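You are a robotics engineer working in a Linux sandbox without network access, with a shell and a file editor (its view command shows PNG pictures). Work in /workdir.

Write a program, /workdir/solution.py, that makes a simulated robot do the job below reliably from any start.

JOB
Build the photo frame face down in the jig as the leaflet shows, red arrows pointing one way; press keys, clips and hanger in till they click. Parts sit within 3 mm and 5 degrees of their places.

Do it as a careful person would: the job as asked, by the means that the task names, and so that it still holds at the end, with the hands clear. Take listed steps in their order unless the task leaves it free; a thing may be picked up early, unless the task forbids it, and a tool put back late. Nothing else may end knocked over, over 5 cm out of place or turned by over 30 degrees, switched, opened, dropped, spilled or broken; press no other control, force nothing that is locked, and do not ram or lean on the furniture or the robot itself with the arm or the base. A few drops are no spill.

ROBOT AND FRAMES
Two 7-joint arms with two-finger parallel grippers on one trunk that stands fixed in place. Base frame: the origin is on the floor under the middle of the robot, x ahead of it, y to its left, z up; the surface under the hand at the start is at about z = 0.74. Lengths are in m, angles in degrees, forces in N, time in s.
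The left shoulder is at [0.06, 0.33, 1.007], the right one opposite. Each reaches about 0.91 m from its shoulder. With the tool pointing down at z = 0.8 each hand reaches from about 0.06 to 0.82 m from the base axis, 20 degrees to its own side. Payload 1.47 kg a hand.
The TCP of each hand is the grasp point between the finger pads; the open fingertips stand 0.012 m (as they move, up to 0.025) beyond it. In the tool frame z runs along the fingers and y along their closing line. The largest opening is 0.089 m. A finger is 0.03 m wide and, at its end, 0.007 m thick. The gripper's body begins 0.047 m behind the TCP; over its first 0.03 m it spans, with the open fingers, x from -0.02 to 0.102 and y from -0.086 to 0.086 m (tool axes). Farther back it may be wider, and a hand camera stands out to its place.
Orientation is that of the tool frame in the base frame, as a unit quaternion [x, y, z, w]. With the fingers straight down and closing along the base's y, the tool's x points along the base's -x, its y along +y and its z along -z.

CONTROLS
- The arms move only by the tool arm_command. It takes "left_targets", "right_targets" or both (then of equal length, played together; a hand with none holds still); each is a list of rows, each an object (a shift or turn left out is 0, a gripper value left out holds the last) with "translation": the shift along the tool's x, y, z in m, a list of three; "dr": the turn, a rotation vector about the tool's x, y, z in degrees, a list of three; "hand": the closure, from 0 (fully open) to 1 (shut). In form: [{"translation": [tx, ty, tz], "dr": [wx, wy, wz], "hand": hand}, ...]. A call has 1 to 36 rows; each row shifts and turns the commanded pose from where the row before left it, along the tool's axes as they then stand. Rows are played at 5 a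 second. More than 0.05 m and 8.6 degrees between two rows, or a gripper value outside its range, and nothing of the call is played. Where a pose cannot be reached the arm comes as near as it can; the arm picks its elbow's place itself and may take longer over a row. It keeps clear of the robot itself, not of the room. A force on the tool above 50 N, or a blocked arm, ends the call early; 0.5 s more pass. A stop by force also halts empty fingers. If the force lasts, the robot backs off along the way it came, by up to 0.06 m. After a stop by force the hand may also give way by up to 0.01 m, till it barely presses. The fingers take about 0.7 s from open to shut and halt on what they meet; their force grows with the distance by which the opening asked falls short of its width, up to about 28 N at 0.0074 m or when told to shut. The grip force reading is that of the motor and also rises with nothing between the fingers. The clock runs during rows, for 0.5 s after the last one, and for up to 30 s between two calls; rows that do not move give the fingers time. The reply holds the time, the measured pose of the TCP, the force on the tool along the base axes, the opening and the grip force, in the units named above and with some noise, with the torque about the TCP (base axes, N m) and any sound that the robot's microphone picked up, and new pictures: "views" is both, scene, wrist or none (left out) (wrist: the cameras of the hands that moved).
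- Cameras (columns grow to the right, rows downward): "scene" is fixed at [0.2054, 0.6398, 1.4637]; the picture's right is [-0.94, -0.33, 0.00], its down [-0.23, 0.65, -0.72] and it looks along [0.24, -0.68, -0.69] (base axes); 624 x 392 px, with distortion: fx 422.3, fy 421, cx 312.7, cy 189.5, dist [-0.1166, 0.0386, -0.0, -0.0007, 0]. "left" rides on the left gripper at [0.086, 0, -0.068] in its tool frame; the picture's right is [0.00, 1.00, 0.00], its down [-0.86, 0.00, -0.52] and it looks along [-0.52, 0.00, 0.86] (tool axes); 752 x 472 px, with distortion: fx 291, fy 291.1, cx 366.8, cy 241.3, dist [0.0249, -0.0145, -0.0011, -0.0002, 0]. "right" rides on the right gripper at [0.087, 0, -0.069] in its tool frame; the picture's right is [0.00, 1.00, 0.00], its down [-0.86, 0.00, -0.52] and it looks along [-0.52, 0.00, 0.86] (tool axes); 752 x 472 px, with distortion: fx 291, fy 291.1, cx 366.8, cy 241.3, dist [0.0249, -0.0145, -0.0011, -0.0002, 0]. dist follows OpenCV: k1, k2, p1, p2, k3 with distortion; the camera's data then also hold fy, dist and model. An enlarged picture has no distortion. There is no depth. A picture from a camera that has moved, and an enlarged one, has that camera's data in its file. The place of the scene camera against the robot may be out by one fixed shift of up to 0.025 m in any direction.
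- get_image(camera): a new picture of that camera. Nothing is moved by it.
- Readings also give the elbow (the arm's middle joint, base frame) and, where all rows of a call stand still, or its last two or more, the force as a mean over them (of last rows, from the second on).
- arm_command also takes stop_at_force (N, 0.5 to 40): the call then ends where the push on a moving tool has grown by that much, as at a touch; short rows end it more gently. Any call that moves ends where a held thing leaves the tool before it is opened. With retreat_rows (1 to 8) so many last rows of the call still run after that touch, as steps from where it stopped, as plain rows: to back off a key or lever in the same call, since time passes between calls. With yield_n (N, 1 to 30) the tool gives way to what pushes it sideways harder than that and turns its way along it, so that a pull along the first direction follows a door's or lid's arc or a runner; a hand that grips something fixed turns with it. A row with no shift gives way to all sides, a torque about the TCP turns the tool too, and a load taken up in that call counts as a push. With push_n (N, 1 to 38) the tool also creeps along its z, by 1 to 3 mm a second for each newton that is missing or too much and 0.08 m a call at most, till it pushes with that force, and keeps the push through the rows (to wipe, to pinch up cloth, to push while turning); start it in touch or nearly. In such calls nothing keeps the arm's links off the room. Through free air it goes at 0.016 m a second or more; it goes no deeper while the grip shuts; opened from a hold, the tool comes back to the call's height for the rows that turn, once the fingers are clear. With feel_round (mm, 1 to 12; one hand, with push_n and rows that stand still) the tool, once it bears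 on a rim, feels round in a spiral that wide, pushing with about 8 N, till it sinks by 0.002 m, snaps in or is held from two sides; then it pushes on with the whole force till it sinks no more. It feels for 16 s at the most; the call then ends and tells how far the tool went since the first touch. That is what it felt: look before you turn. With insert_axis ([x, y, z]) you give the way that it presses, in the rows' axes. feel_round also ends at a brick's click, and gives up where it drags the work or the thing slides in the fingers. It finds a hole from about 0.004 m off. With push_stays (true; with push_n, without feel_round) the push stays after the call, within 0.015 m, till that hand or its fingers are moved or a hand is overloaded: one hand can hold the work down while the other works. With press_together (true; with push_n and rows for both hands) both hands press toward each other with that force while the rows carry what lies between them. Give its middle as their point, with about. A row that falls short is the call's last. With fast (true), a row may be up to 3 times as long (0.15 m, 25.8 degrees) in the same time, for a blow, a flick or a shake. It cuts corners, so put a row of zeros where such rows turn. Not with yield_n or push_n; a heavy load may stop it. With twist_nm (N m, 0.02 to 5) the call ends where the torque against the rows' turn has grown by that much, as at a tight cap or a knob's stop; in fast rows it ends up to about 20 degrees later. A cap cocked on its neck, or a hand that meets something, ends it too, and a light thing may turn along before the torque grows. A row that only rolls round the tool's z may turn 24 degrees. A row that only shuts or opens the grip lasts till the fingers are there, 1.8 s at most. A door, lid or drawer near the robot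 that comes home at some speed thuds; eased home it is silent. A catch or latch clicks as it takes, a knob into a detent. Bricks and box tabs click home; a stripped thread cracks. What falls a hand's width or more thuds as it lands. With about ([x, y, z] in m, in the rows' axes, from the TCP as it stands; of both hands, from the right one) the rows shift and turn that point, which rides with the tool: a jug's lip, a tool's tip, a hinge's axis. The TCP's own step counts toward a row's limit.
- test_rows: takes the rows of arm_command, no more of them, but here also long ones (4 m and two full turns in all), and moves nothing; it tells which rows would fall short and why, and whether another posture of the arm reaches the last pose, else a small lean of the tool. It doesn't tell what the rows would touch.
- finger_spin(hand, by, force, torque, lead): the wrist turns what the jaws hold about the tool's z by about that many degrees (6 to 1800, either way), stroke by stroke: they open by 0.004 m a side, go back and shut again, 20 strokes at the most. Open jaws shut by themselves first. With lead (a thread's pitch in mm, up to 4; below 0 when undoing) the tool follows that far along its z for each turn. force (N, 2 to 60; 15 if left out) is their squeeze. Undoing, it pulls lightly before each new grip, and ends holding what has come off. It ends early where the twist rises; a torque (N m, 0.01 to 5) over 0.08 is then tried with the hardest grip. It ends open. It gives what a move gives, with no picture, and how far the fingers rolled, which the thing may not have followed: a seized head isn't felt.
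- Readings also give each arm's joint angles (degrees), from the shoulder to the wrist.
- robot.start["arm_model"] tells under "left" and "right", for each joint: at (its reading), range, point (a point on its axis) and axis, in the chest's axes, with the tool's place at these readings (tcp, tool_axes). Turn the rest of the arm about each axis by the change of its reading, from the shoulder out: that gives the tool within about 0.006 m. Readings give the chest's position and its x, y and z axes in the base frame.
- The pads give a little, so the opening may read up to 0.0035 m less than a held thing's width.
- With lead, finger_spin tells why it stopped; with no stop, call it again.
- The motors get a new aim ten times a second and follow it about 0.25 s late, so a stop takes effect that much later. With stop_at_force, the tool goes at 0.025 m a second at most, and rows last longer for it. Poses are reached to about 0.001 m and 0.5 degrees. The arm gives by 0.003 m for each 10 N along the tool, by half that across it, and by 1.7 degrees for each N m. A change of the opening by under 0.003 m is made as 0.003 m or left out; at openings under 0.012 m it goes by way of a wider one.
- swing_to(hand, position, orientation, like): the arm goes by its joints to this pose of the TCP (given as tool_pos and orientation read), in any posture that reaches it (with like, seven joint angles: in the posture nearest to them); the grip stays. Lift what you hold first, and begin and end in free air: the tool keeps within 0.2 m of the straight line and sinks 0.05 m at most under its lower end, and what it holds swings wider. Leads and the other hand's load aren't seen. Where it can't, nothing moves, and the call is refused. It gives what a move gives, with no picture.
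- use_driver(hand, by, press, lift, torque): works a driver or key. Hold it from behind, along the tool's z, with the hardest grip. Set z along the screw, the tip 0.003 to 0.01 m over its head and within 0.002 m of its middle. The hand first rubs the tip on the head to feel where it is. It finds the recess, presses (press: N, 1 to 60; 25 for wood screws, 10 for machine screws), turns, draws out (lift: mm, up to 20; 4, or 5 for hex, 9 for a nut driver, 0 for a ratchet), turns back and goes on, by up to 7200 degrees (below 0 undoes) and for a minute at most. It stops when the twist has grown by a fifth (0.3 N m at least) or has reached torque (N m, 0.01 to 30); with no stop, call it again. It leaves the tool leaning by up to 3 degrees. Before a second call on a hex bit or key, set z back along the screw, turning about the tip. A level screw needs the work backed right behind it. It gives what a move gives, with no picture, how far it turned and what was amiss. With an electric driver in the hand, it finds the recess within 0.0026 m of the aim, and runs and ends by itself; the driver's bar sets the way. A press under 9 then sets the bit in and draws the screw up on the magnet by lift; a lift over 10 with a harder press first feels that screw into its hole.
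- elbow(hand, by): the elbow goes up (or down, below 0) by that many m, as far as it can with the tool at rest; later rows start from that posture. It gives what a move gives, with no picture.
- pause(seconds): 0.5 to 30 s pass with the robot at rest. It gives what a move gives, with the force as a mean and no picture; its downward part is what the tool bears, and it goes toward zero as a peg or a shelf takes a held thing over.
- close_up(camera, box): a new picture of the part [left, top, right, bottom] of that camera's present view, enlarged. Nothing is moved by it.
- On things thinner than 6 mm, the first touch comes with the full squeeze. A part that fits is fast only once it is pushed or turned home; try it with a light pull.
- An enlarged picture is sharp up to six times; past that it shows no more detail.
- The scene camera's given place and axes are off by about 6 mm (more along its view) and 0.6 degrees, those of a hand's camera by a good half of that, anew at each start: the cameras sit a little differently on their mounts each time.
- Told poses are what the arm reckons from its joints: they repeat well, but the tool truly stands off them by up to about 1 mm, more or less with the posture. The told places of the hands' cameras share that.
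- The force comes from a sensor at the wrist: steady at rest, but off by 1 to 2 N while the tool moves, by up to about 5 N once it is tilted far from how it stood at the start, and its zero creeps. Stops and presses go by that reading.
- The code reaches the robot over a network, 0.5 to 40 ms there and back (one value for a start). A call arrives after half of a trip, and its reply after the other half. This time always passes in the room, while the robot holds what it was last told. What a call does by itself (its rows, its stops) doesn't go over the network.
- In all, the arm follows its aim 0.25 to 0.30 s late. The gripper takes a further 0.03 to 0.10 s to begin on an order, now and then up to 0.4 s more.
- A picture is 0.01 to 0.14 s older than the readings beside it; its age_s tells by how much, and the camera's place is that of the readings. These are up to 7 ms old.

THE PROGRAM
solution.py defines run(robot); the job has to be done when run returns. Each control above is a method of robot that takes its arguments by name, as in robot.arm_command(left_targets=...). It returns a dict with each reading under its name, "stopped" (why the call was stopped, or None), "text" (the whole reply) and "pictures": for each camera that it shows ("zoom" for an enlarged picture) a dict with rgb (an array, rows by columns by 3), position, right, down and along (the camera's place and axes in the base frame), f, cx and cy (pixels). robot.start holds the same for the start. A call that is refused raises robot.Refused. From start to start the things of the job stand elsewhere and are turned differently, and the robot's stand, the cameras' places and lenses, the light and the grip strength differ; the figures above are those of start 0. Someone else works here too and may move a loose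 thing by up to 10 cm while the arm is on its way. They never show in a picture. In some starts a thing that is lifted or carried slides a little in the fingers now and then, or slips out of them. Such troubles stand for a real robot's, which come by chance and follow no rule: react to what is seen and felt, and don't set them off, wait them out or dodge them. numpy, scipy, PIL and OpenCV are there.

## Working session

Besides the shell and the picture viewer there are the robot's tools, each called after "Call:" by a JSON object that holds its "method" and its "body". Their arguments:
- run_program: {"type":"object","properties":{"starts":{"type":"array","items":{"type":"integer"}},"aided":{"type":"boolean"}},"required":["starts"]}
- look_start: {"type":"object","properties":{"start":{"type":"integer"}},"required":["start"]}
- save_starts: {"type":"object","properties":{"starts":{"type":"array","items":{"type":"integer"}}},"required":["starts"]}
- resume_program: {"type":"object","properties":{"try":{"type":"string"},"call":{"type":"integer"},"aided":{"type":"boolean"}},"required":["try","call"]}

Start 0 reads:
time: 0.0
left_tool_pos: [0.3877, 0.0539, 1.0776]
left_orientation: [0.0, 1.0, -0.001, 0.001]
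left_wrist_force: [0.0, 0.0, 0.0]
left_wrist_torque: [0.0, 0.0, 0.0]
left_finger_gap: 0.0889
left_grasp_force: 0.0
left_joint angles: [36.3, -9.9, 3.5, 109.4, 0.6, 80.3, -140.4]
left_elbow: [0.059, 0.327, 1.3049]
right_tool_pos: [0.3938, -0.3283, 1.0954]
right_orientation: [-0.001, 1.0, 0.0, 0.0]
right_wrist_force: [0.0, 0.0, 0.0]
right_wrist_torque: [0.0, 0.0, 0.0]
right_finger_gap: 0.0889
right_grasp_force: 0.1
right_joint angles: [77.3, -51.9, -45.3, 119.1, -34.7, 100.6, -142.0]
right_elbow: [0.0512, -0.5409, 1.2171]
chest position: [0.0003, 0.0001, 1.0071]
chest axes: [[1.0, 0.0004, 0.0], [-0.0004, 1.0, 0.0], [0.0, 0.0, 1.0]]
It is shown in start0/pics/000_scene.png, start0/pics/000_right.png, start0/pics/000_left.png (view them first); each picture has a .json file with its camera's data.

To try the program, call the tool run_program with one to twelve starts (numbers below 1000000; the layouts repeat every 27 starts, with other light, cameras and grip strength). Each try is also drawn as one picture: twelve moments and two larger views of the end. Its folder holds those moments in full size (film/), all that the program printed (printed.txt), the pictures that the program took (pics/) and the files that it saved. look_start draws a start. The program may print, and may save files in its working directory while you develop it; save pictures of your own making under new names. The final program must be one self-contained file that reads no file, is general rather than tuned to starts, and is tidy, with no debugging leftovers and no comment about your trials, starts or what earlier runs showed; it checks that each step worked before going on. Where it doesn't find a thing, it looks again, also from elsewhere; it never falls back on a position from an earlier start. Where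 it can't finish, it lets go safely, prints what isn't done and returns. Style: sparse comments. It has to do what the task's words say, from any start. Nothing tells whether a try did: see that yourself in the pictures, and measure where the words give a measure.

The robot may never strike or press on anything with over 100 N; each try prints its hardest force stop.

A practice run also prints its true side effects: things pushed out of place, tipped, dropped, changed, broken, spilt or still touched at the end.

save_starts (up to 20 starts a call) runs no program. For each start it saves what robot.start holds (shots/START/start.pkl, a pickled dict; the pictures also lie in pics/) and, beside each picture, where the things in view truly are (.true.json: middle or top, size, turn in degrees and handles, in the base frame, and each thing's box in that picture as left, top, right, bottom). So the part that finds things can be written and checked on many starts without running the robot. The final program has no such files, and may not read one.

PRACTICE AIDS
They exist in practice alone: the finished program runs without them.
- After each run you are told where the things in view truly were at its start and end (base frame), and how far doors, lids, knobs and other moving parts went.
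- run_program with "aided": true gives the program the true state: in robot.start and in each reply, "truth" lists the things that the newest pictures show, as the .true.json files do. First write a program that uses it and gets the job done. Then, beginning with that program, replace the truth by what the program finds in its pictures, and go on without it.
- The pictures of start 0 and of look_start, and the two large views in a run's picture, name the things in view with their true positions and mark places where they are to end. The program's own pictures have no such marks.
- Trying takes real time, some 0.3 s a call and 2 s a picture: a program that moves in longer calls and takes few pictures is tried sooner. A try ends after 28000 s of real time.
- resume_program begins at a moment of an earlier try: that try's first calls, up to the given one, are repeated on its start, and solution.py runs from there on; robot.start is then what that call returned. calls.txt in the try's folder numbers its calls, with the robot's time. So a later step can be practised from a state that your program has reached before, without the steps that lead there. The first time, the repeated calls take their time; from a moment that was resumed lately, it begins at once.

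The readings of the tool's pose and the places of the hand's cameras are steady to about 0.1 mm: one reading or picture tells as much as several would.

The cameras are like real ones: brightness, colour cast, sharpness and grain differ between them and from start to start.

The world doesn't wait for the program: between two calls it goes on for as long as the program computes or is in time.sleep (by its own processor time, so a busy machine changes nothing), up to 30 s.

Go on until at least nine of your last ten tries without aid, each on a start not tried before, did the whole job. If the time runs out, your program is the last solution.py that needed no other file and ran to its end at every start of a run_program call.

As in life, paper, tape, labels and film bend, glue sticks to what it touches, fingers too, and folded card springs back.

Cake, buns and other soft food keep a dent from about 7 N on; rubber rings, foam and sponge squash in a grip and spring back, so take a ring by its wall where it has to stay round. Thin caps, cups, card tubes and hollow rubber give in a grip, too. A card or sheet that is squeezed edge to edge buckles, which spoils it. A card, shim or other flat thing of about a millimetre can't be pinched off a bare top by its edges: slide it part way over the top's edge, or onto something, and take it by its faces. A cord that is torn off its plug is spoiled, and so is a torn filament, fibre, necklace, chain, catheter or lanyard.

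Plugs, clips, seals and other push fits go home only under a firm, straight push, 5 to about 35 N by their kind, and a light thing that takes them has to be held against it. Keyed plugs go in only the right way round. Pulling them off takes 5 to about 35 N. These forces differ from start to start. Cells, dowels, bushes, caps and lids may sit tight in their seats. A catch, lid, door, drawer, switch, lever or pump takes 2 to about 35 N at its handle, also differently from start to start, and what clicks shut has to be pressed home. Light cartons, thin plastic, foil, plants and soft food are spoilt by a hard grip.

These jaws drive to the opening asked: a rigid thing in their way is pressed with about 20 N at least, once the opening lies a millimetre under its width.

```bash
cd /workdir; ls -laR . | head -50; for f in start0/pics/*.json; do echo $f; cat $f; echo; done; nproc; free -g; python3 -c "import cv2, numpy, scipy; print(cv2.__version__, numpy.__version__, scipy.__version__)"
```

```text
.:
total 16
drwxr-xr-x  4 agent agent 4096 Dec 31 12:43 .
drwxr-xr-x 22 root  root  4096 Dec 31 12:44 ..
drwxr-xr-x  2 agent agent 4096 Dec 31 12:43 pics
drwxr-xr-x  3 agent agent 4096 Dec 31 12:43 start0

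./pics:
total 8
drwxr-xr-x 2 agent agent 4096 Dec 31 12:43 .
drwxr-xr-x 4 agent agent 4096 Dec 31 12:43 ..

./start0:
total 12
drwxr-xr-x 3 agent agent 4096 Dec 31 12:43 .
drwxr-xr-x 4 agent agent 4096 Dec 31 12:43 ..
drwxr-xr-x 2 agent agent 4096 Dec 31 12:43 pics

./start0/pics:
total 1320
drwxr-xr-x 2 agent agent   4096 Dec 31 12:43 .
drwxr-xr-x 3 agent agent   4096 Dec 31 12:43 ..
-rw-r--r-- 1 agent agent    275 Jan  1  1970 000_left.json
-rw-r--r-- 1 agent agent 456470 Jan  1  1970 000_left.png
-rw-r--r-- 1 agent agent    275 Jan  1  1970 000_right.json
-rw-r--r-- 1 agent agent 516866 Jan  1  1970 000_right.png
-rw-r--r-- 1 agent agent    275 Jan  1  1970 000_scene.json
-rw-r--r-- 1 agent agent 349109 Jan  1  1970 000_scene.png
start0/pics/000_left.json
{"position": [0.3017, 0.0535, 1.1456], "right": [-0.001, 1.0, -0.0023], "down": [0.8552, 0.002, 0.5183], "along": [0.5183, -0.0015, -0.8552], "f": 291.0, "cx": 366.8, "cy": 241.3, "fy": 291.1, "dist": [0.0249, -0.0145, -0.0011, -0.0002, 0], "model": "radial", "age_s": 0.036}
start0/pics/000_right.json
{"position": [0.3074, -0.3284, 1.164], "right": [-0.002, 1.0, -0.0008], "down": [0.8559, 0.0021, 0.5172], "along": [0.5172, 0.0004, -0.8559], "f": 291.0, "cx": 366.8, "cy": 241.3, "fy": 291.1, "dist": [0.0249, -0.0145, -0.0011, -0.0002, 0], "model": "radial", "age_s": 0.039}
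start0/pics/000_scene.json
{"position": [0.2054, 0.6398, 1.4637], "right": [-0.9442, -0.3295, 0.0], "down": [-0.228, 0.6534, -0.7218], "along": [0.2378, -0.6815, -0.6921], "f": 422.3, "cx": 312.7, "cy": 189.5, "fy": 421.0, "dist": [-0.1166, 0.0386, -0.0, -0.0007, 0], "model": "radial", "age_s": 0.035}
2
               total        used        free      shared  buff/cache   available
Mem:               3           0           3           0           0           3
Swap:              0           0           0
4.12.0 2.3.5 1.16.1
```

View /workdir/start0/pics/000_scene.png

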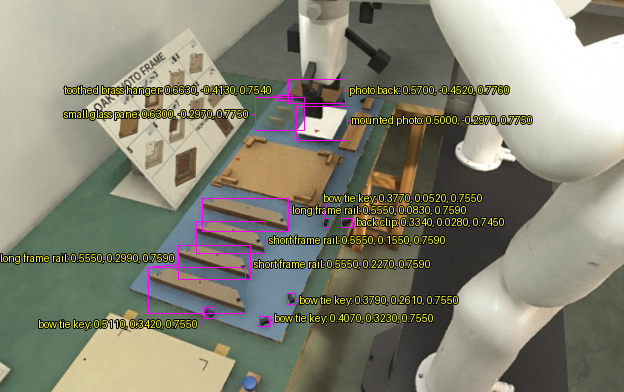

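View /workdir/start0/pics/000_right.png

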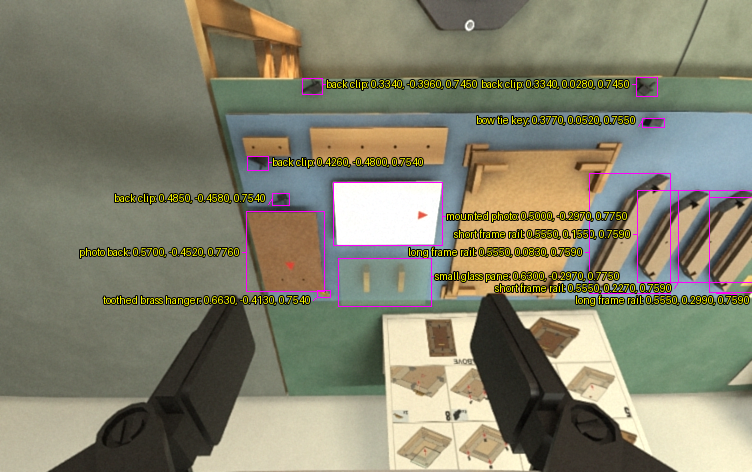

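View /workdir/start0/pics/000_left.png

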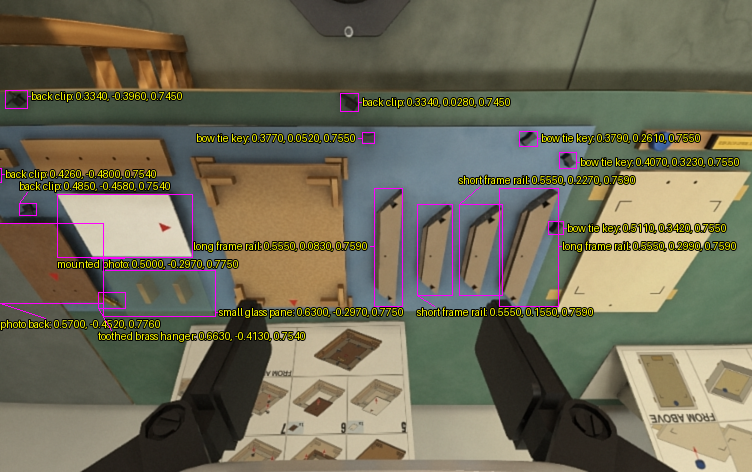

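Call:
{"method": "save_starts", "body": {"starts": [0,1,2,3,4,5,6,7,8,9,10,11,12,13,14,15,16,17,18,19]}}

```text
shots/0: start.pkl, pics/000_scene.true.json, pics/000_right.true.json, pics/000_left.true.json
shots/1: start.pkl, pics/000_scene.true.json, pics/000_right.true.json, pics/000_left.true.json
shots/2: start.pkl, pics/000_scene.true.json, pics/000_right.true.json, pics/000_left.true.json
shots/3: start.pkl, pics/000_scene.true.json, pics/000_right.true.json, pics/000_left.true.json
shots/4: start.pkl, pics/000_scene.true.json, pics/000_right.true.json, pics/000_left.true.json
shots/5: start.pkl, pics/000_scene.true.json, pics/000_right.true.json, pics/000_left.true.json
shots/6: start.pkl, pics/000_scene.true.json, pics/000_right.true.json, pics/000_left.true.json
shots/7: start.pkl, pics/000_scene.true.json, pics/000_right.true.json, pics/000_left.true.json
shots/8: start.pkl, pics/000_scene.true.json, pics/000_right.true.json, pics/000_left.true.json
shots/9: start.pkl, pics/000_scene.true.json, pics/000_right.true.json, pics/000_left.true.json
shots/10: start.pkl, pics/000_scene.true.json, pics/000_right.true.json, pics/000_left.true.json
shots/11: start.pkl, pics/000_scene.true.json, pics/000_right.true.json, pics/000_left.true.json
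shots/12: start.pkl, pics/000_scene.true.json, pics/000_right.true.json, pics/000_left.true.json
shots/13: start.pkl, pics/000_scene.true.json, pics/000_right.true.json, pics/000_left.true.json
shots/14: start.pkl, pics/000_scene.true.json, pics/000_right.true.json, pics/000_left.true.json
shots/15: start.pkl, pics/000_scene.true.json, pics/000_right.true.json, pics/000_left.true.json
shots/16: start.pkl, pics/000_scene.true.json, pics/000_right.true.json, pics/000_left.true.json
shots/17: start.pkl, pics/000_scene.true.json, pics/000_right.true.json, pics/000_left.true.json
shots/18: start.pkl, pics/000_scene.true.json, pics/000_right.true.json, pics/000_left.true.json
shots/19: start.pkl, pics/000_scene.true.json, pics/000_right.true.json, pics/000_left.true.json
```

```bash
cd /workdir; ls -R shots | head -30; cat shots/0/pics/*scene.true.json
```

```text
shots:
0
1
10
11
12
13
14
15
16
17
18
19
2
3
4
5
6
7
8
9

shots/0:
pics
start.pkl

shots/0/pics:
000_left.json
000_left.png
000_left.true.json
{"time_s": 0.0, "things": [{"name": "short frame rail", "centre": [0.555, 0.155, 0.759], "size": [0.164, 0.036, 0.02], "yaw": 0.0, "tilt": 0, "foot_top_z": [0.749, 0.769], "box": [196, 221, 265, 253]}, {"name": "long frame rail", "centre": [0.555, 0.083, 0.759], "size": [0.214, 0.036, 0.02], "yaw": 0.0, "tilt": 0, "foot_top_z": [0.749, 0.769], "box": [202, 198, 288, 231]}, {"name": "short frame rail", "centre": [0.555, 0.227, 0.759], "size": [0.164, 0.036, 0.02], "yaw": 0.0, "tilt": 0, "foot_top_z": [0.749, 0.769], "box": [178, 245, 250, 279]}, {"name": "long frame rail", "centre": [0.555, 0.299, 0.759], "size": [0.214, 0.036, 0.02], "yaw": 0.0, "tilt": 0, "foot_top_z": [0.749, 0.769], "box": [148, 267, 245, 313]}, {"name": "small glass pane", "centre": [0.63, -0.297, 0.775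], "size": [0.102, 0.152, 0.002], "yaw": 0.0, "tilt": 0, "foot_top_z": [0.774, 0.776], "box": [255, 97, 304, 130]}, {"name": "mounted photo", "centre": [0.5, -0.297, 0.775], "size": [0.102, 0.152, 0.002], "yaw": 0.0, "tilt": 0, "foot_top_z": [0.774, 0.776], "box": [296, 106, 347, 140]}, {"name": "photo back", "centre": [0.57, -0.452, 0.776], "size": [0.102, 0.152, 0.004], "yaw": -90.0, "tilt": 0, "foot_top_z": [0.774, 0.777], "box": [288, 79, 345, 103]}, {"name": "bow tie key", "centre": [0.511, 0.342, 0.755], "size": [0.018, 0.018, 0.012], "yaw": -149.0, "tilt": 0, "foot_top_z": [0.749, 0.761], "box": [204, 307, 215, 318]}, {"name": "back clip", "centre": [0.334, 0.028, 0.745], "size": [0.011, 0.026, 0.017], "yaw": 136.0, "tilt": 106, "foot_top_z": [0.736, 0.754], "box": [341, 218, 352, 227]}, {"name": "bow tie key", "centre": [0.377, 0.052, 0.755], "size": [0.018, 0.018, 0.012], "yaw": 134.0, "tilt": 0, "foot_top_z": [0.749, 0.761], "box": [323, 218, 329, 227]}, {"name": "back clip", "centre": [0.334, -0.396, 0.745], "size": [0.011, 0.026, 0.017], "yaw": -170.0, "tilt": 106, "foot_top_z": [0.736, 0.754]}, {"name": "bow tie key", "centre": [0.379, 0.261, 0.755], "size": [0.018, 0.018, 0.012], "yaw": -180.0, "tilt": 0, "foot_top_z": [0.749, 0.761], "box": [287, 293, 295, 304]}, {"name": "back clip", "centre": [0.426, -0.48, 0.754], "size": [0.011, 0.026, 0.017], "yaw": 168.0, "tilt": 106, "foot_top_z": [0.745, 0.763]}, {"name": "bow tie key", "centre": [0.407, 0.323, 0.755], "size": [0.018, 0.018, 0.012], "yaw": -90.0, "tilt": 0, "foot_top_z": [0.749, 0.761], "box": [259, 316, 270, 326]}, {"name": "back clip", "centre": [0.485, -0.458, 0.754], "size": [0.011, 0.026, 0.017], "yaw": -148.0, "tilt": 106, "foot_top_z": [0.745, 0.763]}, {"name": "toothed brass hanger", "centre":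 [0.663, -0.413, 0.754], "size": [0.046, 0.009, 0.01], "yaw": 42.0, "tilt": 0, "foot_top_z": [0.749, 0.759], "box": [278, 95, 292, 100]}]}
```

Call:
{"method": "save_starts", "body": {"starts": [20,21,22,23,24,25,26]}}

```text
shots/20: start.pkl, pics/000_scene.true.json, pics/000_right.true.json, pics/000_left.true.json
shots/21: start.pkl, pics/000_scene.true.json, pics/000_right.true.json, pics/000_left.true.json
shots/22: start.pkl, pics/000_scene.true.json, pics/000_right.true.json, pics/000_left.true.json
shots/23: start.pkl, pics/000_scene.true.json, pics/000_right.true.json, pics/000_left.true.json
shots/24: start.pkl, pics/000_scene.true.json, pics/000_right.true.json, pics/000_left.true.json
shots/25: start.pkl, pics/000_scene.true.json, pics/000_right.true.json, pics/000_left.true.json
shots/26: start.pkl, pics/000_scene.true.json, pics/000_right.true.json, pics/000_left.true.json
```

```bash
cd /workdir; python3 -c "
import pickle
s=pickle.load(open('shots/0/start.pkl','rb'))
for k,v in s.items():
    if k=='pictures':
        for c,p in v.items(): print(c,{a:(b.shape if hasattr(b,'shape') else b) for a,b in p.items()})
    else: print(k,repr(v))
"
python3 -c "
import json,glob
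for i in range(4):
    d={}
    for f in glob.glob(f'shots/{i}/pics/*.true.json'):
        for t in json.load(open(f))['things']:
            d[(t['name'],tuple(t['centre']))]=t
    print(i)
    for k in sorted(d): print('  ',{a:b for a,b in d[k].items() if a!='box'})
"
```

```text
stopped None
text 'time: 0.0\nleft_tool_pos: [0.3877, 0.0539, 1.0776]\nleft_orientation: [0.0, 1.0, -0.001, 0.001]\nleft_wrist_force: [0.0, 0.0, 0.0]\nleft_wrist_torque: [0.0, 0.0, 0.0]\nleft_finger_gap: 0.0889\nleft_grasp_force: 0.0\nleft_joint angles: [36.3, -9.9, 3.5, 109.4, 0.6, 80.3, -140.4]\nleft_elbow: [0.059, 0.327, 1.3049]\nright_tool_pos: [0.3938, -0.3283, 1.0954]\nright_orientation: [-0.001, 1.0, 0.0, 0.0]\nright_wrist_force: [0.0, 0.0, 0.0]\nright_wrist_torque: [0.0, 0.0, 0.0]\nright_finger_gap: 0.0889\nright_grasp_force: 0.1\nright_joint angles: [77.3, -51.9, -45.3, 119.1, -34.7, 100.6, -142.0]\nright_elbow: [0.0512, -0.5409, 1.2171]\nchest position: [0.0003, 0.0001, 1.0071]\nchest axes: [[1.0, 0.0004, 0.0], [-0.0004, 1.0, 0.0], [0.0, 0.0, 1.0]]'
time 0.0
left_tool_pos [0.3877, 0.0539, 1.0776]
left_orientation [0.0, 1.0, -0.001, 0.001]
left_wrist_force [0.0, 0.0, 0.0]
left_wrist_torque [0.0, 0.0, 0.0]
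left_finger_gap 0.0889
left_grasp_force 0.0
left_joint angles [36.3, -9.9, 3.5, 109.4, 0.6, 80.3, -140.4]
left_elbow [0.059, 0.327, 1.3049]
right_tool_pos [0.3938, -0.3283, 1.0954]
right_orientation [-0.001, 1.0, 0.0, 0.0]
right_wrist_force [0.0, 0.0, 0.0]
right_wrist_torque [0.0, 0.0, 0.0]
right_finger_gap 0.0889
right_grasp_force 0.1
right_joint angles [77.3, -51.9, -45.3, 119.1, -34.7, 100.6, -142.0]
right_elbow [0.0512, -0.5409, 1.2171]
chest position [0.0003, 0.0001, 1.0071]
chest axes [[1.0, 0.0004, 0.0], [-0.0004, 1.0, 0.0], [0.0, 0.0, 1.0]]
scene {'position': (3,), 'right': (3,), 'down': (3,), 'along': (3,), 'f': 422.3, 'cx': 312.7, 'cy': 189.5, 'fy': 421.0, 'dist': (5,), 'model': 'radial', 'age_s': 0.035, 'rgb': (392, 624, 3)}
right {'position': (3,), 'right': (3,), 'down': (3,), 'along': (3,), 'f': 291.0, 'cx': 366.8, 'cy': 241.3, 'fy': 291.1, 'dist': (5,), 'model': 'radial', 'age_s': 0.039, 'rgb': (472, 752, 3)}
left {'position': (3,), 'right': (3,), 'down': (3,), 'along': (3,), 'f': 291.0, 'cx': 366.8, 'cy': 241.3, 'fy': 291.1, 'dist': (5,), 'model': 'radial', 'age_s': 0.036, 'rgb': (472, 752, 3)}
arm_model {'left': {'at': [36.26, -9.88, 3.48, 109.4, 0.63, 80.33, -140.44], 'range': [[-175.0, 175.0], [-116.0, 118.0], [-175.0, 175.0], [-3.0, 181.0], [-175.0, 175.0], [-95.0, 178.0], [-175.0, 175.0]], 'point': [[0.06, 0.33, 0.0], [0.06, 0.33, 0.0], [0.0195, 0.3597, 0.2887], [0.0592, 0.3266, 0.2976], [0.3289, 0.1025, 0.3173], [0.3289, 0.1025, 0.3173], [0.3876, 0.0539, 0.2205]], 'axis': [[0.0, 0.0, -1.0], [0.5915, 0.8063, 0.0], [0.1383, -0.1015, -0.9852], [0.6386, 0.7695, 0.0104], [-0.76, 0.6285, 0.1657], [0.6372, 0.7707, -0.0005], [-0.0014, 0.0018, 1.0]], 'slides': [False, False, False, False, False, False, False], 'tcp': [0.3878, 0.0537, 0.0707], 'tool_axes': [[-1.0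, 0.0004, -0.0014], [0.0004, 1.0, -0.0018], [0.0014, -0.0018, -1.0]]}, 'right': {'at': [77.26, -51.88, -45.34, 119.1, -34.71, 100.56, -142.0], 'range': [[-175.0, 175.0], [-116.0, 118.0], [-175.0, 175.0], [-3.0, 181.0], [-175.0, 175.0], [-95.0, 178.0], [-175.0, 175.0]], 'point': [[0.06, -0.33, 0.0], [0.06, -0.33, 0.0], [0.0092, -0.5548, 0.1809], [0.0506, -0.5409, 0.2099], [0.3338, -0.3753, 0.3352], [0.3338, -0.3753, 0.3352], [0.3936, -0.3285, 0.2382]], 'axis': [[0.0, 0.0, 1.0], [-0.9754, 0.2206, 0.0], [-0.1735, -0.7674, 0.6173], [-0.5887, 0.5833, 0.5596], [0.7742, 0.6059, 0.183], [-0.6163, 0.7875, -0.0002], [-0.0001, -0.0003, -1.0]], 'slides': [False, False, False, False, False, False, False], 'tcp': [0.3936, -0.3285, 0.0884], 'tool_axes': [[-1.0, -0.0007, 0.0001], [-0.0007, 1.0, -0.0003], [-0.0001, -0.0003, -1.0]]}}
0
   {'name': 'back clip', 'centre': [0.334, -0.396, 0.745], 'size': [0.011, 0.026, 0.017], 'yaw': -170.0, 'tilt': 106, 'foot_top_z': [0.736, 0.754]}
   {'name': 'back clip', 'centre': [0.334, 0.028, 0.745], 'size': [0.011, 0.026, 0.017], 'yaw': 136.0, 'tilt': 106, 'foot_top_z': [0.736, 0.754]}
   {'name': 'back clip', 'centre': [0.426, -0.48, 0.754], 'size': [0.011, 0.026, 0.017], 'yaw': 168.0, 'tilt': 106, 'foot_top_z': [0.745, 0.763]}
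   {'name': 'back clip', 'centre': [0.485, -0.458, 0.754], 'size': [0.011, 0.026, 0.017], 'yaw': -148.0, 'tilt': 106, 'foot_top_z': [0.745, 0.763]}
   {'name': 'bow tie key', 'centre': [0.377, 0.052, 0.755], 'size': [0.018, 0.018, 0.012], 'yaw': 134.0, 'tilt': 0, 'foot_top_z': [0.749, 0.761]}
   {'name': 'bow tie key', 'centre': [0.379, 0.261, 0.755], 'size': [0.018, 0.018, 0.012], 'yaw': -180.0, 'tilt': 0, 'foot_top_z': [0.749, 0.761]}
   {'name': 'bow tie key', 'centre': [0.407, 0.323, 0.755], 'size': [0.018, 0.018, 0.012], 'yaw': -90.0, 'tilt': 0, 'foot_top_z': [0.749, 0.761]}
   {'name': 'bow tie key', 'centre': [0.511, 0.342, 0.755], 'size': [0.018, 0.018, 0.012], 'yaw': -149.0, 'tilt': 0, 'foot_top_z': [0.749, 0.761]}
   {'name': 'long frame rail', 'centre': [0.555, 0.083, 0.759], 'size': [0.214, 0.036, 0.02], 'yaw': 0.0, 'tilt': 0, 'foot_top_z': [0.749, 0.769]}
   {'name': 'long frame rail', 'centre': [0.555, 0.299, 0.759], 'size': [0.214, 0.036, 0.02], 'yaw': 0.0, 'tilt': 0, 'foot_top_z': [0.749, 0.769]}
   {'name': 'mounted photo', 'centre': [0.5, -0.297, 0.775], 'size': [0.102, 0.152, 0.002], 'yaw': 0.0, 'tilt': 0, 'foot_top_z': [0.774, 0.776]}
   {'name': 'photo back', 'centre': [0.57, -0.452, 0.776], 'size': [0.102, 0.152, 0.004], 'yaw': -90.0, 'tilt': 0, 'foot_top_z': [0.774, 0.777]}
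   {'name': 'short frame rail', 'centre': [0.555, 0.155, 0.759], 'size': [0.164, 0.036, 0.02], 'yaw': 0.0, 'tilt': 0, 'foot_top_z': [0.749, 0.769]}
   {'name': 'short frame rail', 'centre': [0.555, 0.227, 0.759], 'size': [0.164, 0.036, 0.02], 'yaw': 0.0, 'tilt': 0, 'foot_top_z': [0.749, 0.769]}
   {'name': 'small glass pane', 'centre': [0.63, -0.297, 0.775], 'size': [0.102, 0.152, 0.002], 'yaw': 0.0, 'tilt': 0, 'foot_top_z': [0.774, 0.776]}
   {'name': 'toothed brass hanger', 'centre': [0.663, -0.413, 0.754], 'size': [0.046, 0.009, 0.01], 'yaw': 42.0, 'tilt': 0, 'foot_top_z': [0.749, 0.759]}
1
   {'name': 'back clip', 'centre': [0.292, -0.157, 0.745], 'size': [0.011, 0.026, 0.017], 'yaw': -178.0, 'tilt': 106, 'foot_top_z': [0.736, 0.754]}
   {'name': 'back clip', 'centre': [0.574, -0.16, 0.754], 'size': [0.011, 0.026, 0.017], 'yaw': 130.0, 'tilt': 106, 'foot_top_z': [0.745, 0.763]}
   {'name': 'back clip', 'centre': [0.608, -0.393, 0.754], 'size': [0.011, 0.026, 0.017], 'yaw': -77.0, 'tilt': 106, 'foot_top_z': [0.745, 0.763]}
   {'name': 'back clip', 'centre': [0.614, -0.419, 0.754], 'size': [0.011, 0.026, 0.017], 'yaw': 125.0, 'tilt': 106, 'foot_top_z': [0.745, 0.763]}
   {'name': 'bow tie key', 'centre': [0.328, 0.291, 0.755], 'size': [0.018, 0.018, 0.012], 'yaw': 20.0, 'tilt': 0, 'foot_top_z': [0.749, 0.761]}
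   {'name': 'bow tie key', 'centre': [0.347, 0.412, 0.746], 'size': [0.018, 0.018, 0.012], 'yaw': 49.0, 'tilt': 0, 'foot_top_z': [0.74, 0.752]}
   {'name': 'bow tie key', 'centre': [0.396, 0.255, 0.755], 'size': [0.018, 0.018, 0.012], 'yaw': -106.0, 'tilt': 0, 'foot_top_z': [0.749, 0.761]}
   {'name': 'bow tie key', 'centre': [0.594, 0.395, 0.755], 'size': [0.018, 0.018, 0.012], 'yaw': -54.0, 'tilt': 0, 'foot_top_z': [0.749, 0.761]}
   {'name': 'long frame rail', 'centre': [0.295, 0.081, 0.75], 'size': [0.214, 0.036, 0.02], 'yaw': 90.0, 'tilt': 0, 'foot_top_z': [0.74, 0.76]}
   {'name': 'long frame rail', 'centre': [0.505, 0.349, 0.759], 'size': [0.214, 0.036, 0.02], 'yaw': 0.0, 'tilt': 0, 'foot_top_z': [0.749, 0.769]}
   {'name': 'mounted photo', 'centre': [0.45, -0.247, 0.775], 'size': [0.102, 0.152, 0.002], 'yaw': 0.0, 'tilt': 0, 'foot_top_z': [0.774, 0.776]}
   {'name': 'photo back', 'centre': [0.52, -0.402, 0.776], 'size': [0.102, 0.152, 0.004], 'yaw': -90.0, 'tilt': 0, 'foot_top_z': [0.774, 0.777]}
   {'name': 'short frame rail', 'centre': [0.505, 0.205, 0.759], 'size': [0.164, 0.036, 0.02], 'yaw': 0.0, 'tilt': 0, 'foot_top_z': [0.749, 0.769]}
   {'name': 'short frame rail', 'centre': [0.505, 0.277, 0.759], 'size': [0.164, 0.036, 0.02], 'yaw': 0.0, 'tilt': 0, 'foot_top_z': [0.749, 0.769]}
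   {'name': 'small glass pane', 'centre': [0.58, -0.247, 0.775], 'size': [0.102, 0.152, 0.002], 'yaw': 0.0, 'tilt': 0, 'foot_top_z': [0.774, 0.776]}
   {'name': 'toothed brass hanger', 'centre': [0.513, -0.48, 0.748], 'size': [0.046, 0.009, 0.01], 'yaw': 124.0, 'tilt': 17, 'foot_top_z': [0.738, 0.758]}
2
   {'name': 'back clip', 'centre': [0.258, -0.034, 0.746], 'size': [0.011, 0.026, 0.017], 'yaw': -180.0, 'tilt': 44, 'foot_top_z': [0.734, 0.758]}
   {'name': 'back clip', 'centre': [0.301, -0.452, 0.764], 'size': [0.011, 0.026, 0.017], 'yaw': 20.0, 'tilt': 0, 'foot_top_z': [0.756, 0.773]}
   {'name': 'back clip', 'centre': [0.37, -0.451, 0.754], 'size': [0.011, 0.026, 0.017], 'yaw': -58.0, 'tilt': 106, 'foot_top_z': [0.745, 0.763]}
   {'name': 'back clip', 'centre': [0.434, -0.208, 0.754], 'size': [0.011, 0.026, 0.017], 'yaw': -96.0, 'tilt': 106, 'foot_top_z': [0.745, 0.763]}
   {'name': 'bow tie key', 'centre': [0.253, 0.267, 0.746], 'size': [0.018, 0.018, 0.012], 'yaw': 113.0, 'tilt': 0, 'foot_top_z': [0.74, 0.752]}
   {'name': 'bow tie key', 'centre': [0.267, 0.36, 0.745], 'size': [0.018, 0.018, 0.012], 'yaw': -9.0, 'tilt': 90, 'foot_top_z': [0.732, 0.758]}
   {'name': 'bow tie key', 'centre': [0.336, 0.136, 0.755], 'size': [0.018, 0.018, 0.012], 'yaw': -129.0, 'tilt': 0, 'foot_top_z': [0.749, 0.761]}
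   {'name': 'bow tie key', 'centre': [0.337, 0.238, 0.755], 'size': [0.018, 0.018, 0.012], 'yaw': 15.0, 'tilt': 0, 'foot_top_z': [0.749, 0.761]}
   {'name': 'long frame rail', 'centre': [0.412, 0.364, 0.759], 'size': [0.214, 0.036, 0.02], 'yaw': 130.0, 'tilt': 0, 'foot_top_z': [0.749, 0.769]}
   {'name': 'long frame rail', 'centre': [0.455, 0.083, 0.759], 'size': [0.214, 0.036, 0.02], 'yaw': 0.0, 'tilt': 0, 'foot_top_z': [0.749, 0.769]}
   {'name': 'mounted photo', 'centre': [0.4, -0.297, 0.775], 'size': [0.102, 0.152, 0.002], 'yaw': 0.0, 'tilt': 0, 'foot_top_z': [0.774, 0.776]}
   {'name': 'photo back', 'centre': [0.47, -0.452, 0.776], 'size': [0.102, 0.152, 0.004], 'yaw': -90.0, 'tilt': 0, 'foot_top_z': [0.774, 0.777]}
   {'name': 'short frame rail', 'centre': [0.455, 0.155, 0.759], 'size': [0.164, 0.036, 0.02], 'yaw': 0.0, 'tilt': 0, 'foot_top_z': [0.749, 0.769]}
   {'name': 'short frame rail', 'centre': [0.52, 0.218, 0.759], 'size': [0.164, 0.036, 0.02], 'yaw': 173.0, 'tilt': 0, 'foot_top_z': [0.749, 0.769]}
   {'name': 'small glass pane', 'centre': [0.53, -0.297, 0.775], 'size': [0.102, 0.152, 0.002], 'yaw': 0.0, 'tilt': 0, 'foot_top_z': [0.774, 0.776]}
   {'name': 'toothed brass hanger', 'centre': [0.247, -0.205, 0.744], 'size': [0.046, 0.009, 0.01], 'yaw': -125.0, 'tilt': 90, 'foot_top_z': [0.74, 0.749]}
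3
   {'name': 'back clip', 'centre': [0.383, -0.41, 0.745], 'size': [0.011, 0.026, 0.017], 'yaw': 68.0, 'tilt': 106, 'foot_top_z': [0.736, 0.754]}
   {'name': 'back clip', 'centre': [0.471, -0.475, 0.741], 'size': [0.011, 0.026, 0.017], 'yaw': -105.0, 'tilt': 0, 'foot_top_z': [0.733, 0.75]}
   {'name': 'back clip', 'centre': [0.515, -0.377, 0.754], 'size': [0.011, 0.026, 0.017], 'yaw': -42.0, 'tilt': 106, 'foot_top_z': [0.745, 0.763]}
   {'name': 'back clip', 'centre': [0.718, -0.415, 0.754], 'size': [0.011, 0.026, 0.017], 'yaw': 30.0, 'tilt': 106, 'foot_top_z': [0.745, 0.763]}
   {'name': 'bow tie key', 'centre': [0.4, 0.111, 0.746], 'size': [0.018, 0.018, 0.012], 'yaw': -116.0, 'tilt': 0, 'foot_top_z': [0.74, 0.752]}
   {'name': 'bow tie key', 'centre': [0.495, 0.257, 0.755], 'size': [0.018, 0.018, 0.012], 'yaw': 106.0, 'tilt': 0, 'foot_top_z': [0.749, 0.761]}
   {'name': 'bow tie key', 'centre': [0.686, 0.332, 0.755], 'size': [0.018, 0.018, 0.012], 'yaw': -81.0, 'tilt': 0, 'foot_top_z': [0.749, 0.761]}
   {'name': 'bow tie key', 'centre': [0.744, 0.135, 0.755], 'size': [0.018, 0.018, 0.012], 'yaw': -61.0, 'tilt': 0, 'foot_top_z': [0.749, 0.761]}
   {'name': 'long frame rail', 'centre': [0.605, 0.133, 0.759], 'size': [0.214, 0.036, 0.02], 'yaw': 0.0, 'tilt': 0, 'foot_top_z': [0.749, 0.769]}
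   {'name': 'long frame rail', 'centre': [0.638, 0.391, 0.759], 'size': [0.214, 0.036, 0.02], 'yaw': 179.0, 'tilt': 0, 'foot_top_z': [0.749, 0.769]}
   {'name': 'mounted photo', 'centre': [0.55, -0.247, 0.775], 'size': [0.102, 0.152, 0.002], 'yaw': 0.0, 'tilt': 0, 'foot_top_z': [0.774, 0.776]}
   {'name': 'photo back', 'centre': [0.62, -0.402, 0.776], 'size': [0.102, 0.152, 0.004], 'yaw': -90.0, 'tilt': 0, 'foot_top_z': [0.774, 0.777]}
   {'name': 'short frame rail', 'centre': [0.605, 0.205, 0.759], 'size': [0.164, 0.036, 0.02], 'yaw': 0.0, 'tilt': 0, 'foot_top_z': [0.749, 0.769]}
   {'name': 'short frame rail', 'centre': [0.605, 0.277, 0.759], 'size': [0.164, 0.036, 0.02], 'yaw': 0.0, 'tilt': 0, 'foot_top_z': [0.749, 0.769]}
   {'name': 'small glass pane', 'centre': [0.68, -0.247, 0.775], 'size': [0.102, 0.152, 0.002], 'yaw': 0.0, 'tilt': 0, 'foot_top_z': [0.774, 0.776]}
   {'name': 'toothed brass hanger', 'centre': [0.402, -0.143, 0.75], 'size': [0.046, 0.009, 0.01], 'yaw': -166.0, 'tilt': 15, 'foot_top_z': [0.739, 0.76]}
```

```bash
cd /workdir; mkdir -p dev; cat > dev/truth.py <<'E'
import json,glob
def truth(i):
    d={}
    for f in glob.glob(f'/workdir/shots/{i}/pics/*.true.json'):
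        for t in json.load(open(f))['things']:
            d[(t['name'],tuple(t['centre']))]=t
    return [d[k] for k in sorted(d)]
if __name__=='__main__':
    ab={'back clip':'C','bow tie key':'K','long frame rail':'L','short frame rail':'S','mounted photo':'P','photo back':'B','small glass pane':'G','toothed brass hanger':'H'}
    for i in range(27):
        print(i,' '.join('%s(%d,%d,%d|%d,%d)'%(ab.get(t['name'],t['name']),*[round(1000*c) for c in t['centre']],t['yaw'],t['tilt']) for t in truth(i)))
E
python3 dev/truth.py
```

```text
0 C(334,-396,745|-170,106) C(334,28,745|136,106) C(426,-480,754|168,106) C(485,-458,754|-148,106) K(377,52,755|134,0) K(379,261,755|-180,0) K(407,323,755|-90,0) K(511,342,755|-149,0) L(555,83,759|0,0) L(555,299,759|0,0) P(500,-297,775|0,0) B(570,-452,776|-90,0) S(555,155,759|0,0) S(555,227,759|0,0) G(630,-297,775|0,0) H(663,-413,754|42,0)
1 C(292,-157,745|-178,106) C(574,-160,754|130,106) C(608,-393,754|-77,106) C(614,-419,754|125,106) K(328,291,755|20,0) K(347,412,746|49,0) K(396,255,755|-106,0) K(594,395,755|-54,0) L(295,81,750|90,0) L(505,349,759|0,0) P(450,-247,775|0,0) B(520,-402,776|-90,0) S(505,205,759|0,0) S(505,277,759|0,0) G(580,-247,775|0,0) H(513,-480,748|124,17)
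2 C(258,-34,746|-180,44) C(301,-452,764|20,0) C(370,-451,754|-58,106) C(434,-208,754|-96,106) K(253,267,746|113,0) K(267,360,745|-9,90) K(336,136,755|-129,0) K(337,238,755|15,0) L(412,364,759|130,0) L(455,83,759|0,0) P(400,-297,775|0,0) B(470,-452,776|-90,0) S(455,155,759|0,0) S(520,218,759|173,0) G(530,-297,775|0,0) H(247,-205,744|-125,90)
3 C(383,-410,745|68,106) C(471,-475,741|-105,0) C(515,-377,754|-42,106) C(718,-415,754|30,106) K(400,111,746|-116,0) K(495,257,755|106,0) K(686,332,755|-81,0) K(744,135,755|-61,0) L(605,133,759|0,0) L(638,391,759|179,0) P(550,-247,775|0,0) B(620,-402,776|-90,0) S(605,205,759|0,0) S(605,277,759|0,0) G(680,-247,775|0,0) H(402,-143,750|-166,15)
4 C(453,-72,748|166,180) C(453,16,745|-66,106) C(538,-306,754|-25,106) C(561,-398,754|-63,106) K(453,130,745|-77,90) K(480,191,755|60,0) K(518,254,755|127,0) K(765,236,755|-144,0) L(548,433,759|-172,0) L(655,183,759|0,0) P(600,-197,775|0,0) B(670,-352,776|-90,0) S(615,322,759|11,0) S(655,255,759|0,0) G(730,-197,775|0,0) H(667,-234,754|76,0)
5 C(400,-20,745|-8,106) C(489,-246,754|149,106) C(498,-308,754|177,106) C(734,-273,754|31,106) K(406,166,745|106,90) K(429,120,755|-59,0) K(491,317,755|150,0) K(613,494,755|-109,0) L(605,233,759|0,0) L(605,449,759|0,0) P(550,-147,775|0,0) B(620,-302,776|-90,0) S(605,305,759|0,0) S(605,377,759|0,0) G(680,-147,775|0,0) H(595,-371,749|46,33)
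6 C(231,-300,745|128,106) C(248,-511,745|-169,106) C(275,-458,754|24,106) C(559,-461,754|-63,106) K(253,113,746|31,0) K(266,-69,755|144,0) K(281,202,755|-25,0) K(350,116,755|180,0) L(444,278,759|173,0) L(455,33,759|0,0) P(400,-347,775|0,0) B(470,-502,776|-90,0) S(455,105,759|0,0) S(455,177,759|0,0) G(530,-347,775|0,0) H(336,-493,754|-70,0)
7 C(433,-409,745|173,106) C(560,-312,754|57,106) C(664,-105,754|76,106) C(762,-316,754|54,106) K(472,166,755|-19,0) K(472,358,755|13,0) K(542,318,755|138,0) K(569,462,745|-178,90) L(606,186,759|1,0) L(655,399,759|0,0) P(600,-197,775|0,0) B(670,-352,776|-90,0) S(655,255,759|0,0) S(676,325,759|9,0) G(730,-197,775|0,0) H(487,-417,752|87,89)
8 C(235,-520,745|104,106) C(247,-369,748|156,180) C(272,-158,754|28,106) C(285,-67,754|-15,106) K(250,238,745|76,90) K(338,112,755|-28,0) K(495,310,746|57,0) K(503,206,755|-88,0) L(352,38,759|176,0) L(455,249,759|0,0) P(400,-347,775|0,0) B(470,-502,776|-90,0) S(339,172,759|5,0) S(455,105,759|0,0) G(530,-347,775|0,0) H(414,-577,744|-180,138)
9 C(395,-442,745|116,106) C(463,-522,745|84,106) C(522,-495,754|-82,106) C(551,-210,754|-120,106) K(401,6,745|103,90) K(402,314,746|136,0) K(403,134,746|41,0) K(455,330,755|96,0) L(605,83,759|0,0) L(651,299,759|13,0) P(550,-297,775|0,0) B(620,-452,776|-90,0) S(605,155,759|0,0) S(605,227,759|0,0) G(680,-297,775|0,0) H(439,-527,750|-76,15)
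10 C(295,-362,748|118,180) C(303,40,745|-154,106) C(328,-183,754|1,106) C(418,-466,754|-136,106) K(299,342,746|2,0) K(415,308,755|-132,0) K(425,364,748|173,90) K(609,216,755|42,0) L(505,83,759|0,0) L(571,311,759|4,0) P(450,-297,775|0,0) B(520,-452,776|-90,0) S(463,234,759|-178,0) S(505,155,759|0,0) G(580,-297,775|0,0) H(418,-530,745|-14,180)
11 C(287,-213,745|72,106) C(304,-379,745|-162,50) C(409,-363,754|94,106) C(567,-492,745|56,106) K(316,-17,755|48,0) K(337,337,755|-83,0) K(395,262,755|-167,0) K(499,413,746|76,0) L(505,133,759|0,0) L(505,349,759|0,0) P(450,-247,775|0,0) B(520,-402,776|-90,0) S(505,205,759|0,0) S(505,277,759|0,0) G(580,-247,775|0,0) H(465,-478,745|13,180)
12 C(308,-448,745|-33,106) C(321,-177,754|-10,106) C(398,-192,754|-10,106) C(410,-384,754|170,106) K(306,144,746|-43,0) K(322,43,755|44,0) K(362,175,755|122,0) K(366,304,755|63,0) L(505,133,759|0,0) L(531,383,759|-22,0) P(450,-247,775|0,0) B(520,-402,776|-90,0) S(505,205,759|0,0) S(505,277,759|0,0) G(580,-247,775|0,0) H(652,-303,749|47,30)
13 C(441,-304,748|-123,180) C(444,-108,745|151,106) C(576,-300,754|-83,106) C(581,-351,754|122,106) K(457,367,746|147,0) K(467,447,755|-71,0) K(495,174,755|-165,0) K(595,445,755|17,0) L(655,183,759|0,0) L(655,399,759|0,0) P(600,-197,775|0,0) B(670,-352,776|-90,0) S(655,255,759|0,0) S(655,327,759|0,0) G(730,-197,775|0,0) H(560,-403,754|-22,0)
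14 C(362,-488,745|-122,106) C(438,-414,754|86,106) C(439,-350,754|153,106) C(559,-154,754|107,106) K(387,412,745|-14,90) K(414,190,755|28,0) K(506,421,746|-9,180) K(660,253,755|96,0) L(494,102,759|176,0) L(555,349,759|0,0) P(500,-247,775|0,0) B(570,-402,776|-90,0) S(555,205,759|0,0) S(555,277,759|0,0) G(630,-247,775|0,0) H(357,-160,750|-168,15)
15 C(258,-59,745|-140,106) C(424,-157,754|-63,106) C(464,-237,754|46,106) C(484,-339,754|174,106) K(249,103,748|-102,90) K(254,169,745|167,90) K(287,-6,755|175,0) K(343,262,755|85,0) L(374,381,759|-7,0) L(436,141,759|9,0) P(400,-247,775|0,0) B(470,-402,776|-90,0) S(455,205,759|0,0) S(455,277,759|0,0) G(530,-247,775|0,0) H(339,-343,754|92,0)
16 C(420,-345,754|5,106) C(420,-203,754|-2,106) C(762,-188,745|-97,106) C(781,-323,745|89,106) K(452,103,755|-134,0) K(452,349,755|-176,0) K(496,383,755|102,0) K(534,91,755|-2,0) L(605,133,759|0,0) L(657,407,759|-142,0) P(550,-247,775|0,0) B(620,-402,776|-90,0) S(605,205,759|0,0) S(605,277,759|0,0) G(680,-247,775|0,0) H(465,-152,753|-29,90)
17 C(237,-112,745|135,106) C(238,98,745|-9,106) C(287,-26,754|-7,106) K(250,-74,748|80,90) K(275,181,755|151,0) K(298,379,755|-48,0) K(319,175,755|-110,0) joining jig(445,-32,760|-90,0) L(458,384,759|161,0) L(479,144,759|1,0) P(400,-247,775|0,0) B(470,-402,776|-90,0) S(455,205,759|0,0) S(503,283,759|-8,0) G(530,-247,775|0,0) H(272,-436,752|-127,10)
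18 C(318,-239,754|2,106) C(330,-148,754|-27,106) C(383,-157,754|-168,106) C(509,-336,754|178,106) K(304,180,745|105,90) K(325,18,755|-179,0) K(360,137,755|149,0) K(386,272,755|-59,0) L(479,398,759|166,0) L(505,133,759|0,0) P(450,-247,775|0,0) B(520,-402,776|-90,0) S(505,205,759|0,0) S(505,277,759|0,0) G(580,-247,775|0,0) H(435,-459,754|-176,0)
19 C(514,-323,754|-123,106) C(581,-372,754|-20,106) C(678,-293,754|-111,106) C(785,-105,754|-67,106) K(451,429,745|-70,90) K(478,71,755|38,0) K(539,460,746|-168,0) K(694,444,755|56,0) L(655,183,759|0,0) L(655,399,759|0,0) P(600,-197,775|0,0) B(670,-352,776|-90,0) S(655,255,759|0,0) S(655,327,759|0,0) G(730,-197,775|0,0) H(495,-400,753|119,90)
20 C(179,-433,745|69,106) C(204,-68,745|-58,106) C(291,-399,754|-143,106) C(341,-472,748|-92,180) K(296,275,755|-120,0) K(320,346,755|-63,0) K(444,92,755|-178,0) joining jig(395,-32,760|-90,0) L(405,133,759|0,0) L(475,364,759|-164,0) P(350,-247,775|0,0) B(420,-402,776|-90,0) S(405,205,759|0,0) S(405,277,759|0,0) G(480,-247,775|0,0) H(255,-412,761|-90,0)
21 C(353,-173,760|-8,0) C(416,-452,754|34,106) C(421,-336,754|32,106) C(660,-315,745|118,106) K(305,274,746|20,0) K(322,11,755|101,0) K(349,183,755|-98,0) K(630,234,755|55,0) L(477,414,752|-180,28) L(505,133,759|0,0) P(450,-247,775|0,0) B(520,-402,776|-90,0) S(505,205,759|0,0) S(505,277,759|0,0) G(580,-247,775|0,0) H(566,-151,754|5,0)
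22 C(441,-111,745|178,106) C(458,-359,750|-177,102) C(540,-155,754|171,106) K(489,360,755|80,0) K(494,216,755|-7,0) K(512,166,755|27,0) K(515,460,748|-163,90) L(672,177,759|-16,0) L(678,400,759|-6,0) P(600,-197,775|0,0) B(670,-352,776|-90,0) photo frame job board(630,18,757|-90,0) S(655,255,759|0,0) S(655,327,759|0,0) G(730,-197,775|0,0) H(453,-59,745|81,0)
23 C(323,-373,761|101,1) C(470,-267,754|-151,106) C(554,-390,754|-101,106) C(618,-354,745|-157,106) K(255,288,746|-69,0) K(394,70,755|-149,0) K(456,92,755|-91,0) K(583,102,755|16,0) L(245,13,750|90,0) L(455,299,759|0,0) P(400,-297,775|0,0) B(470,-452,776|-90,0) S(455,155,759|0,0) S(501,226,759|16,0) G(530,-297,775|0,0) H(374,-399,754|-53,0)
24 C(241,-484,745|88,106) C(285,-460,754|60,106) C(308,-555,754|91,106) K(250,14,745|-102,90) K(295,14,755|97,0) K(337,227,755|178,0) K(349,191,755|-40,0) joining jig(445,-132,760|-90,0) L(503,13,759|-170,0) L(585,272,759|175,0) P(400,-347,775|0,0) B(470,-502,776|-90,0) S(455,105,759|0,0) S(522,184,759|-176,0) G(530,-347,775|0,0) H(582,-473,754|-69,0)
25 C(334,-212,745|-176,106) C(357,-453,745|-155,106) C(368,-344,754|24,106) C(445,-370,754|-111,106) K(355,147,746|-127,0) K(357,362,745|-105,90) K(402,117,755|67,0) K(470,281,755|-1,0) L(555,83,759|0,0) L(592,354,759|134,0) P(500,-297,775|0,0) B(570,-452,776|-90,0) S(555,155,759|0,0) S(555,227,759|0,0) G(630,-297,775|0,0) H(483,-460,754|81,0)
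26 C(342,-433,745|159,106) C(376,-66,754|-6,106) C(440,-267,754|162,106) C(614,-209,754|-71,106) K(354,327,746|151,0) K(381,108,755|-83,0) K(451,253,755|98,0) K(495,270,755|22,0) L(508,366,755|167,12) L(555,83,759|0,0) P(500,-297,775|0,0) B(570,-452,776|-90,0) S(555,155,759|0,0) S(604,246,759|-162,0) G(630,-297,775|0,0) H(353,-246,744|66,90)
```

```bash
cd /workdir; cat > solution.py <<'E'
import numpy as np
from PIL import Image
from scipy.spatial.transform import Rotation as Rot

def rows_to(p0,R0,p1,R1,hand=None):
    d=np.linalg.norm(p1-p0); rv=Rot.from_matrix(R0.T@R1).as_rotvec()
    n=max(1,int(np.ceil(max(d/0.045,np.degrees(np.linalg.norm(rv))/8))))
    rows=[];R=R0.copy()
    for i in range(n):
        r={"translation":list(R.T@(p1-p0)/n),"dr":list(np.degrees(rv)/n)}
        if hand is not None: r["hand"]=hand
        rows.append(r); R=R@Rot.from_rotvec(rv/n).as_matrix()
    return rows

def run(robot):
    st=robot.start
    print([m for m in dir(robot) if not m.startswith('_')])
    r=robot.close_up(camera="scene",box=[80,20,260,210])
    print({k:(v.shape if hasattr(v,'shape') and k=='rgb' else v) for k,v in r['pictures']['zoom'].items()}); print(r['text'])
    D=np.array([[-1,0,0],[0,1,0],[0,0,-1.]])
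    def go(h,p,R):
        nonlocal st
        p0=np.array(st[h+'_tool_pos']);R0=Rot.from_quat(st[h+'_orientation']).as_matrix()
        st=robot.arm_command(**{h+'_targets':rows_to(p0,R0,np.array(p),R)},views='wrist')
        print(st['text'])
    go('left',[0.60,-0.08,1.03],Rot.from_euler('y',-20,degrees=True).as_matrix()@D)
    r=robot.close_up(camera="left",box=[200,100,540,330])
    print({k:(v.shape if hasattr(v,'shape') and k=='rgb' else v) for k,v in r['pictures']['zoom'].items()}); print(r['text'])
E
```

```text
(no output)
```

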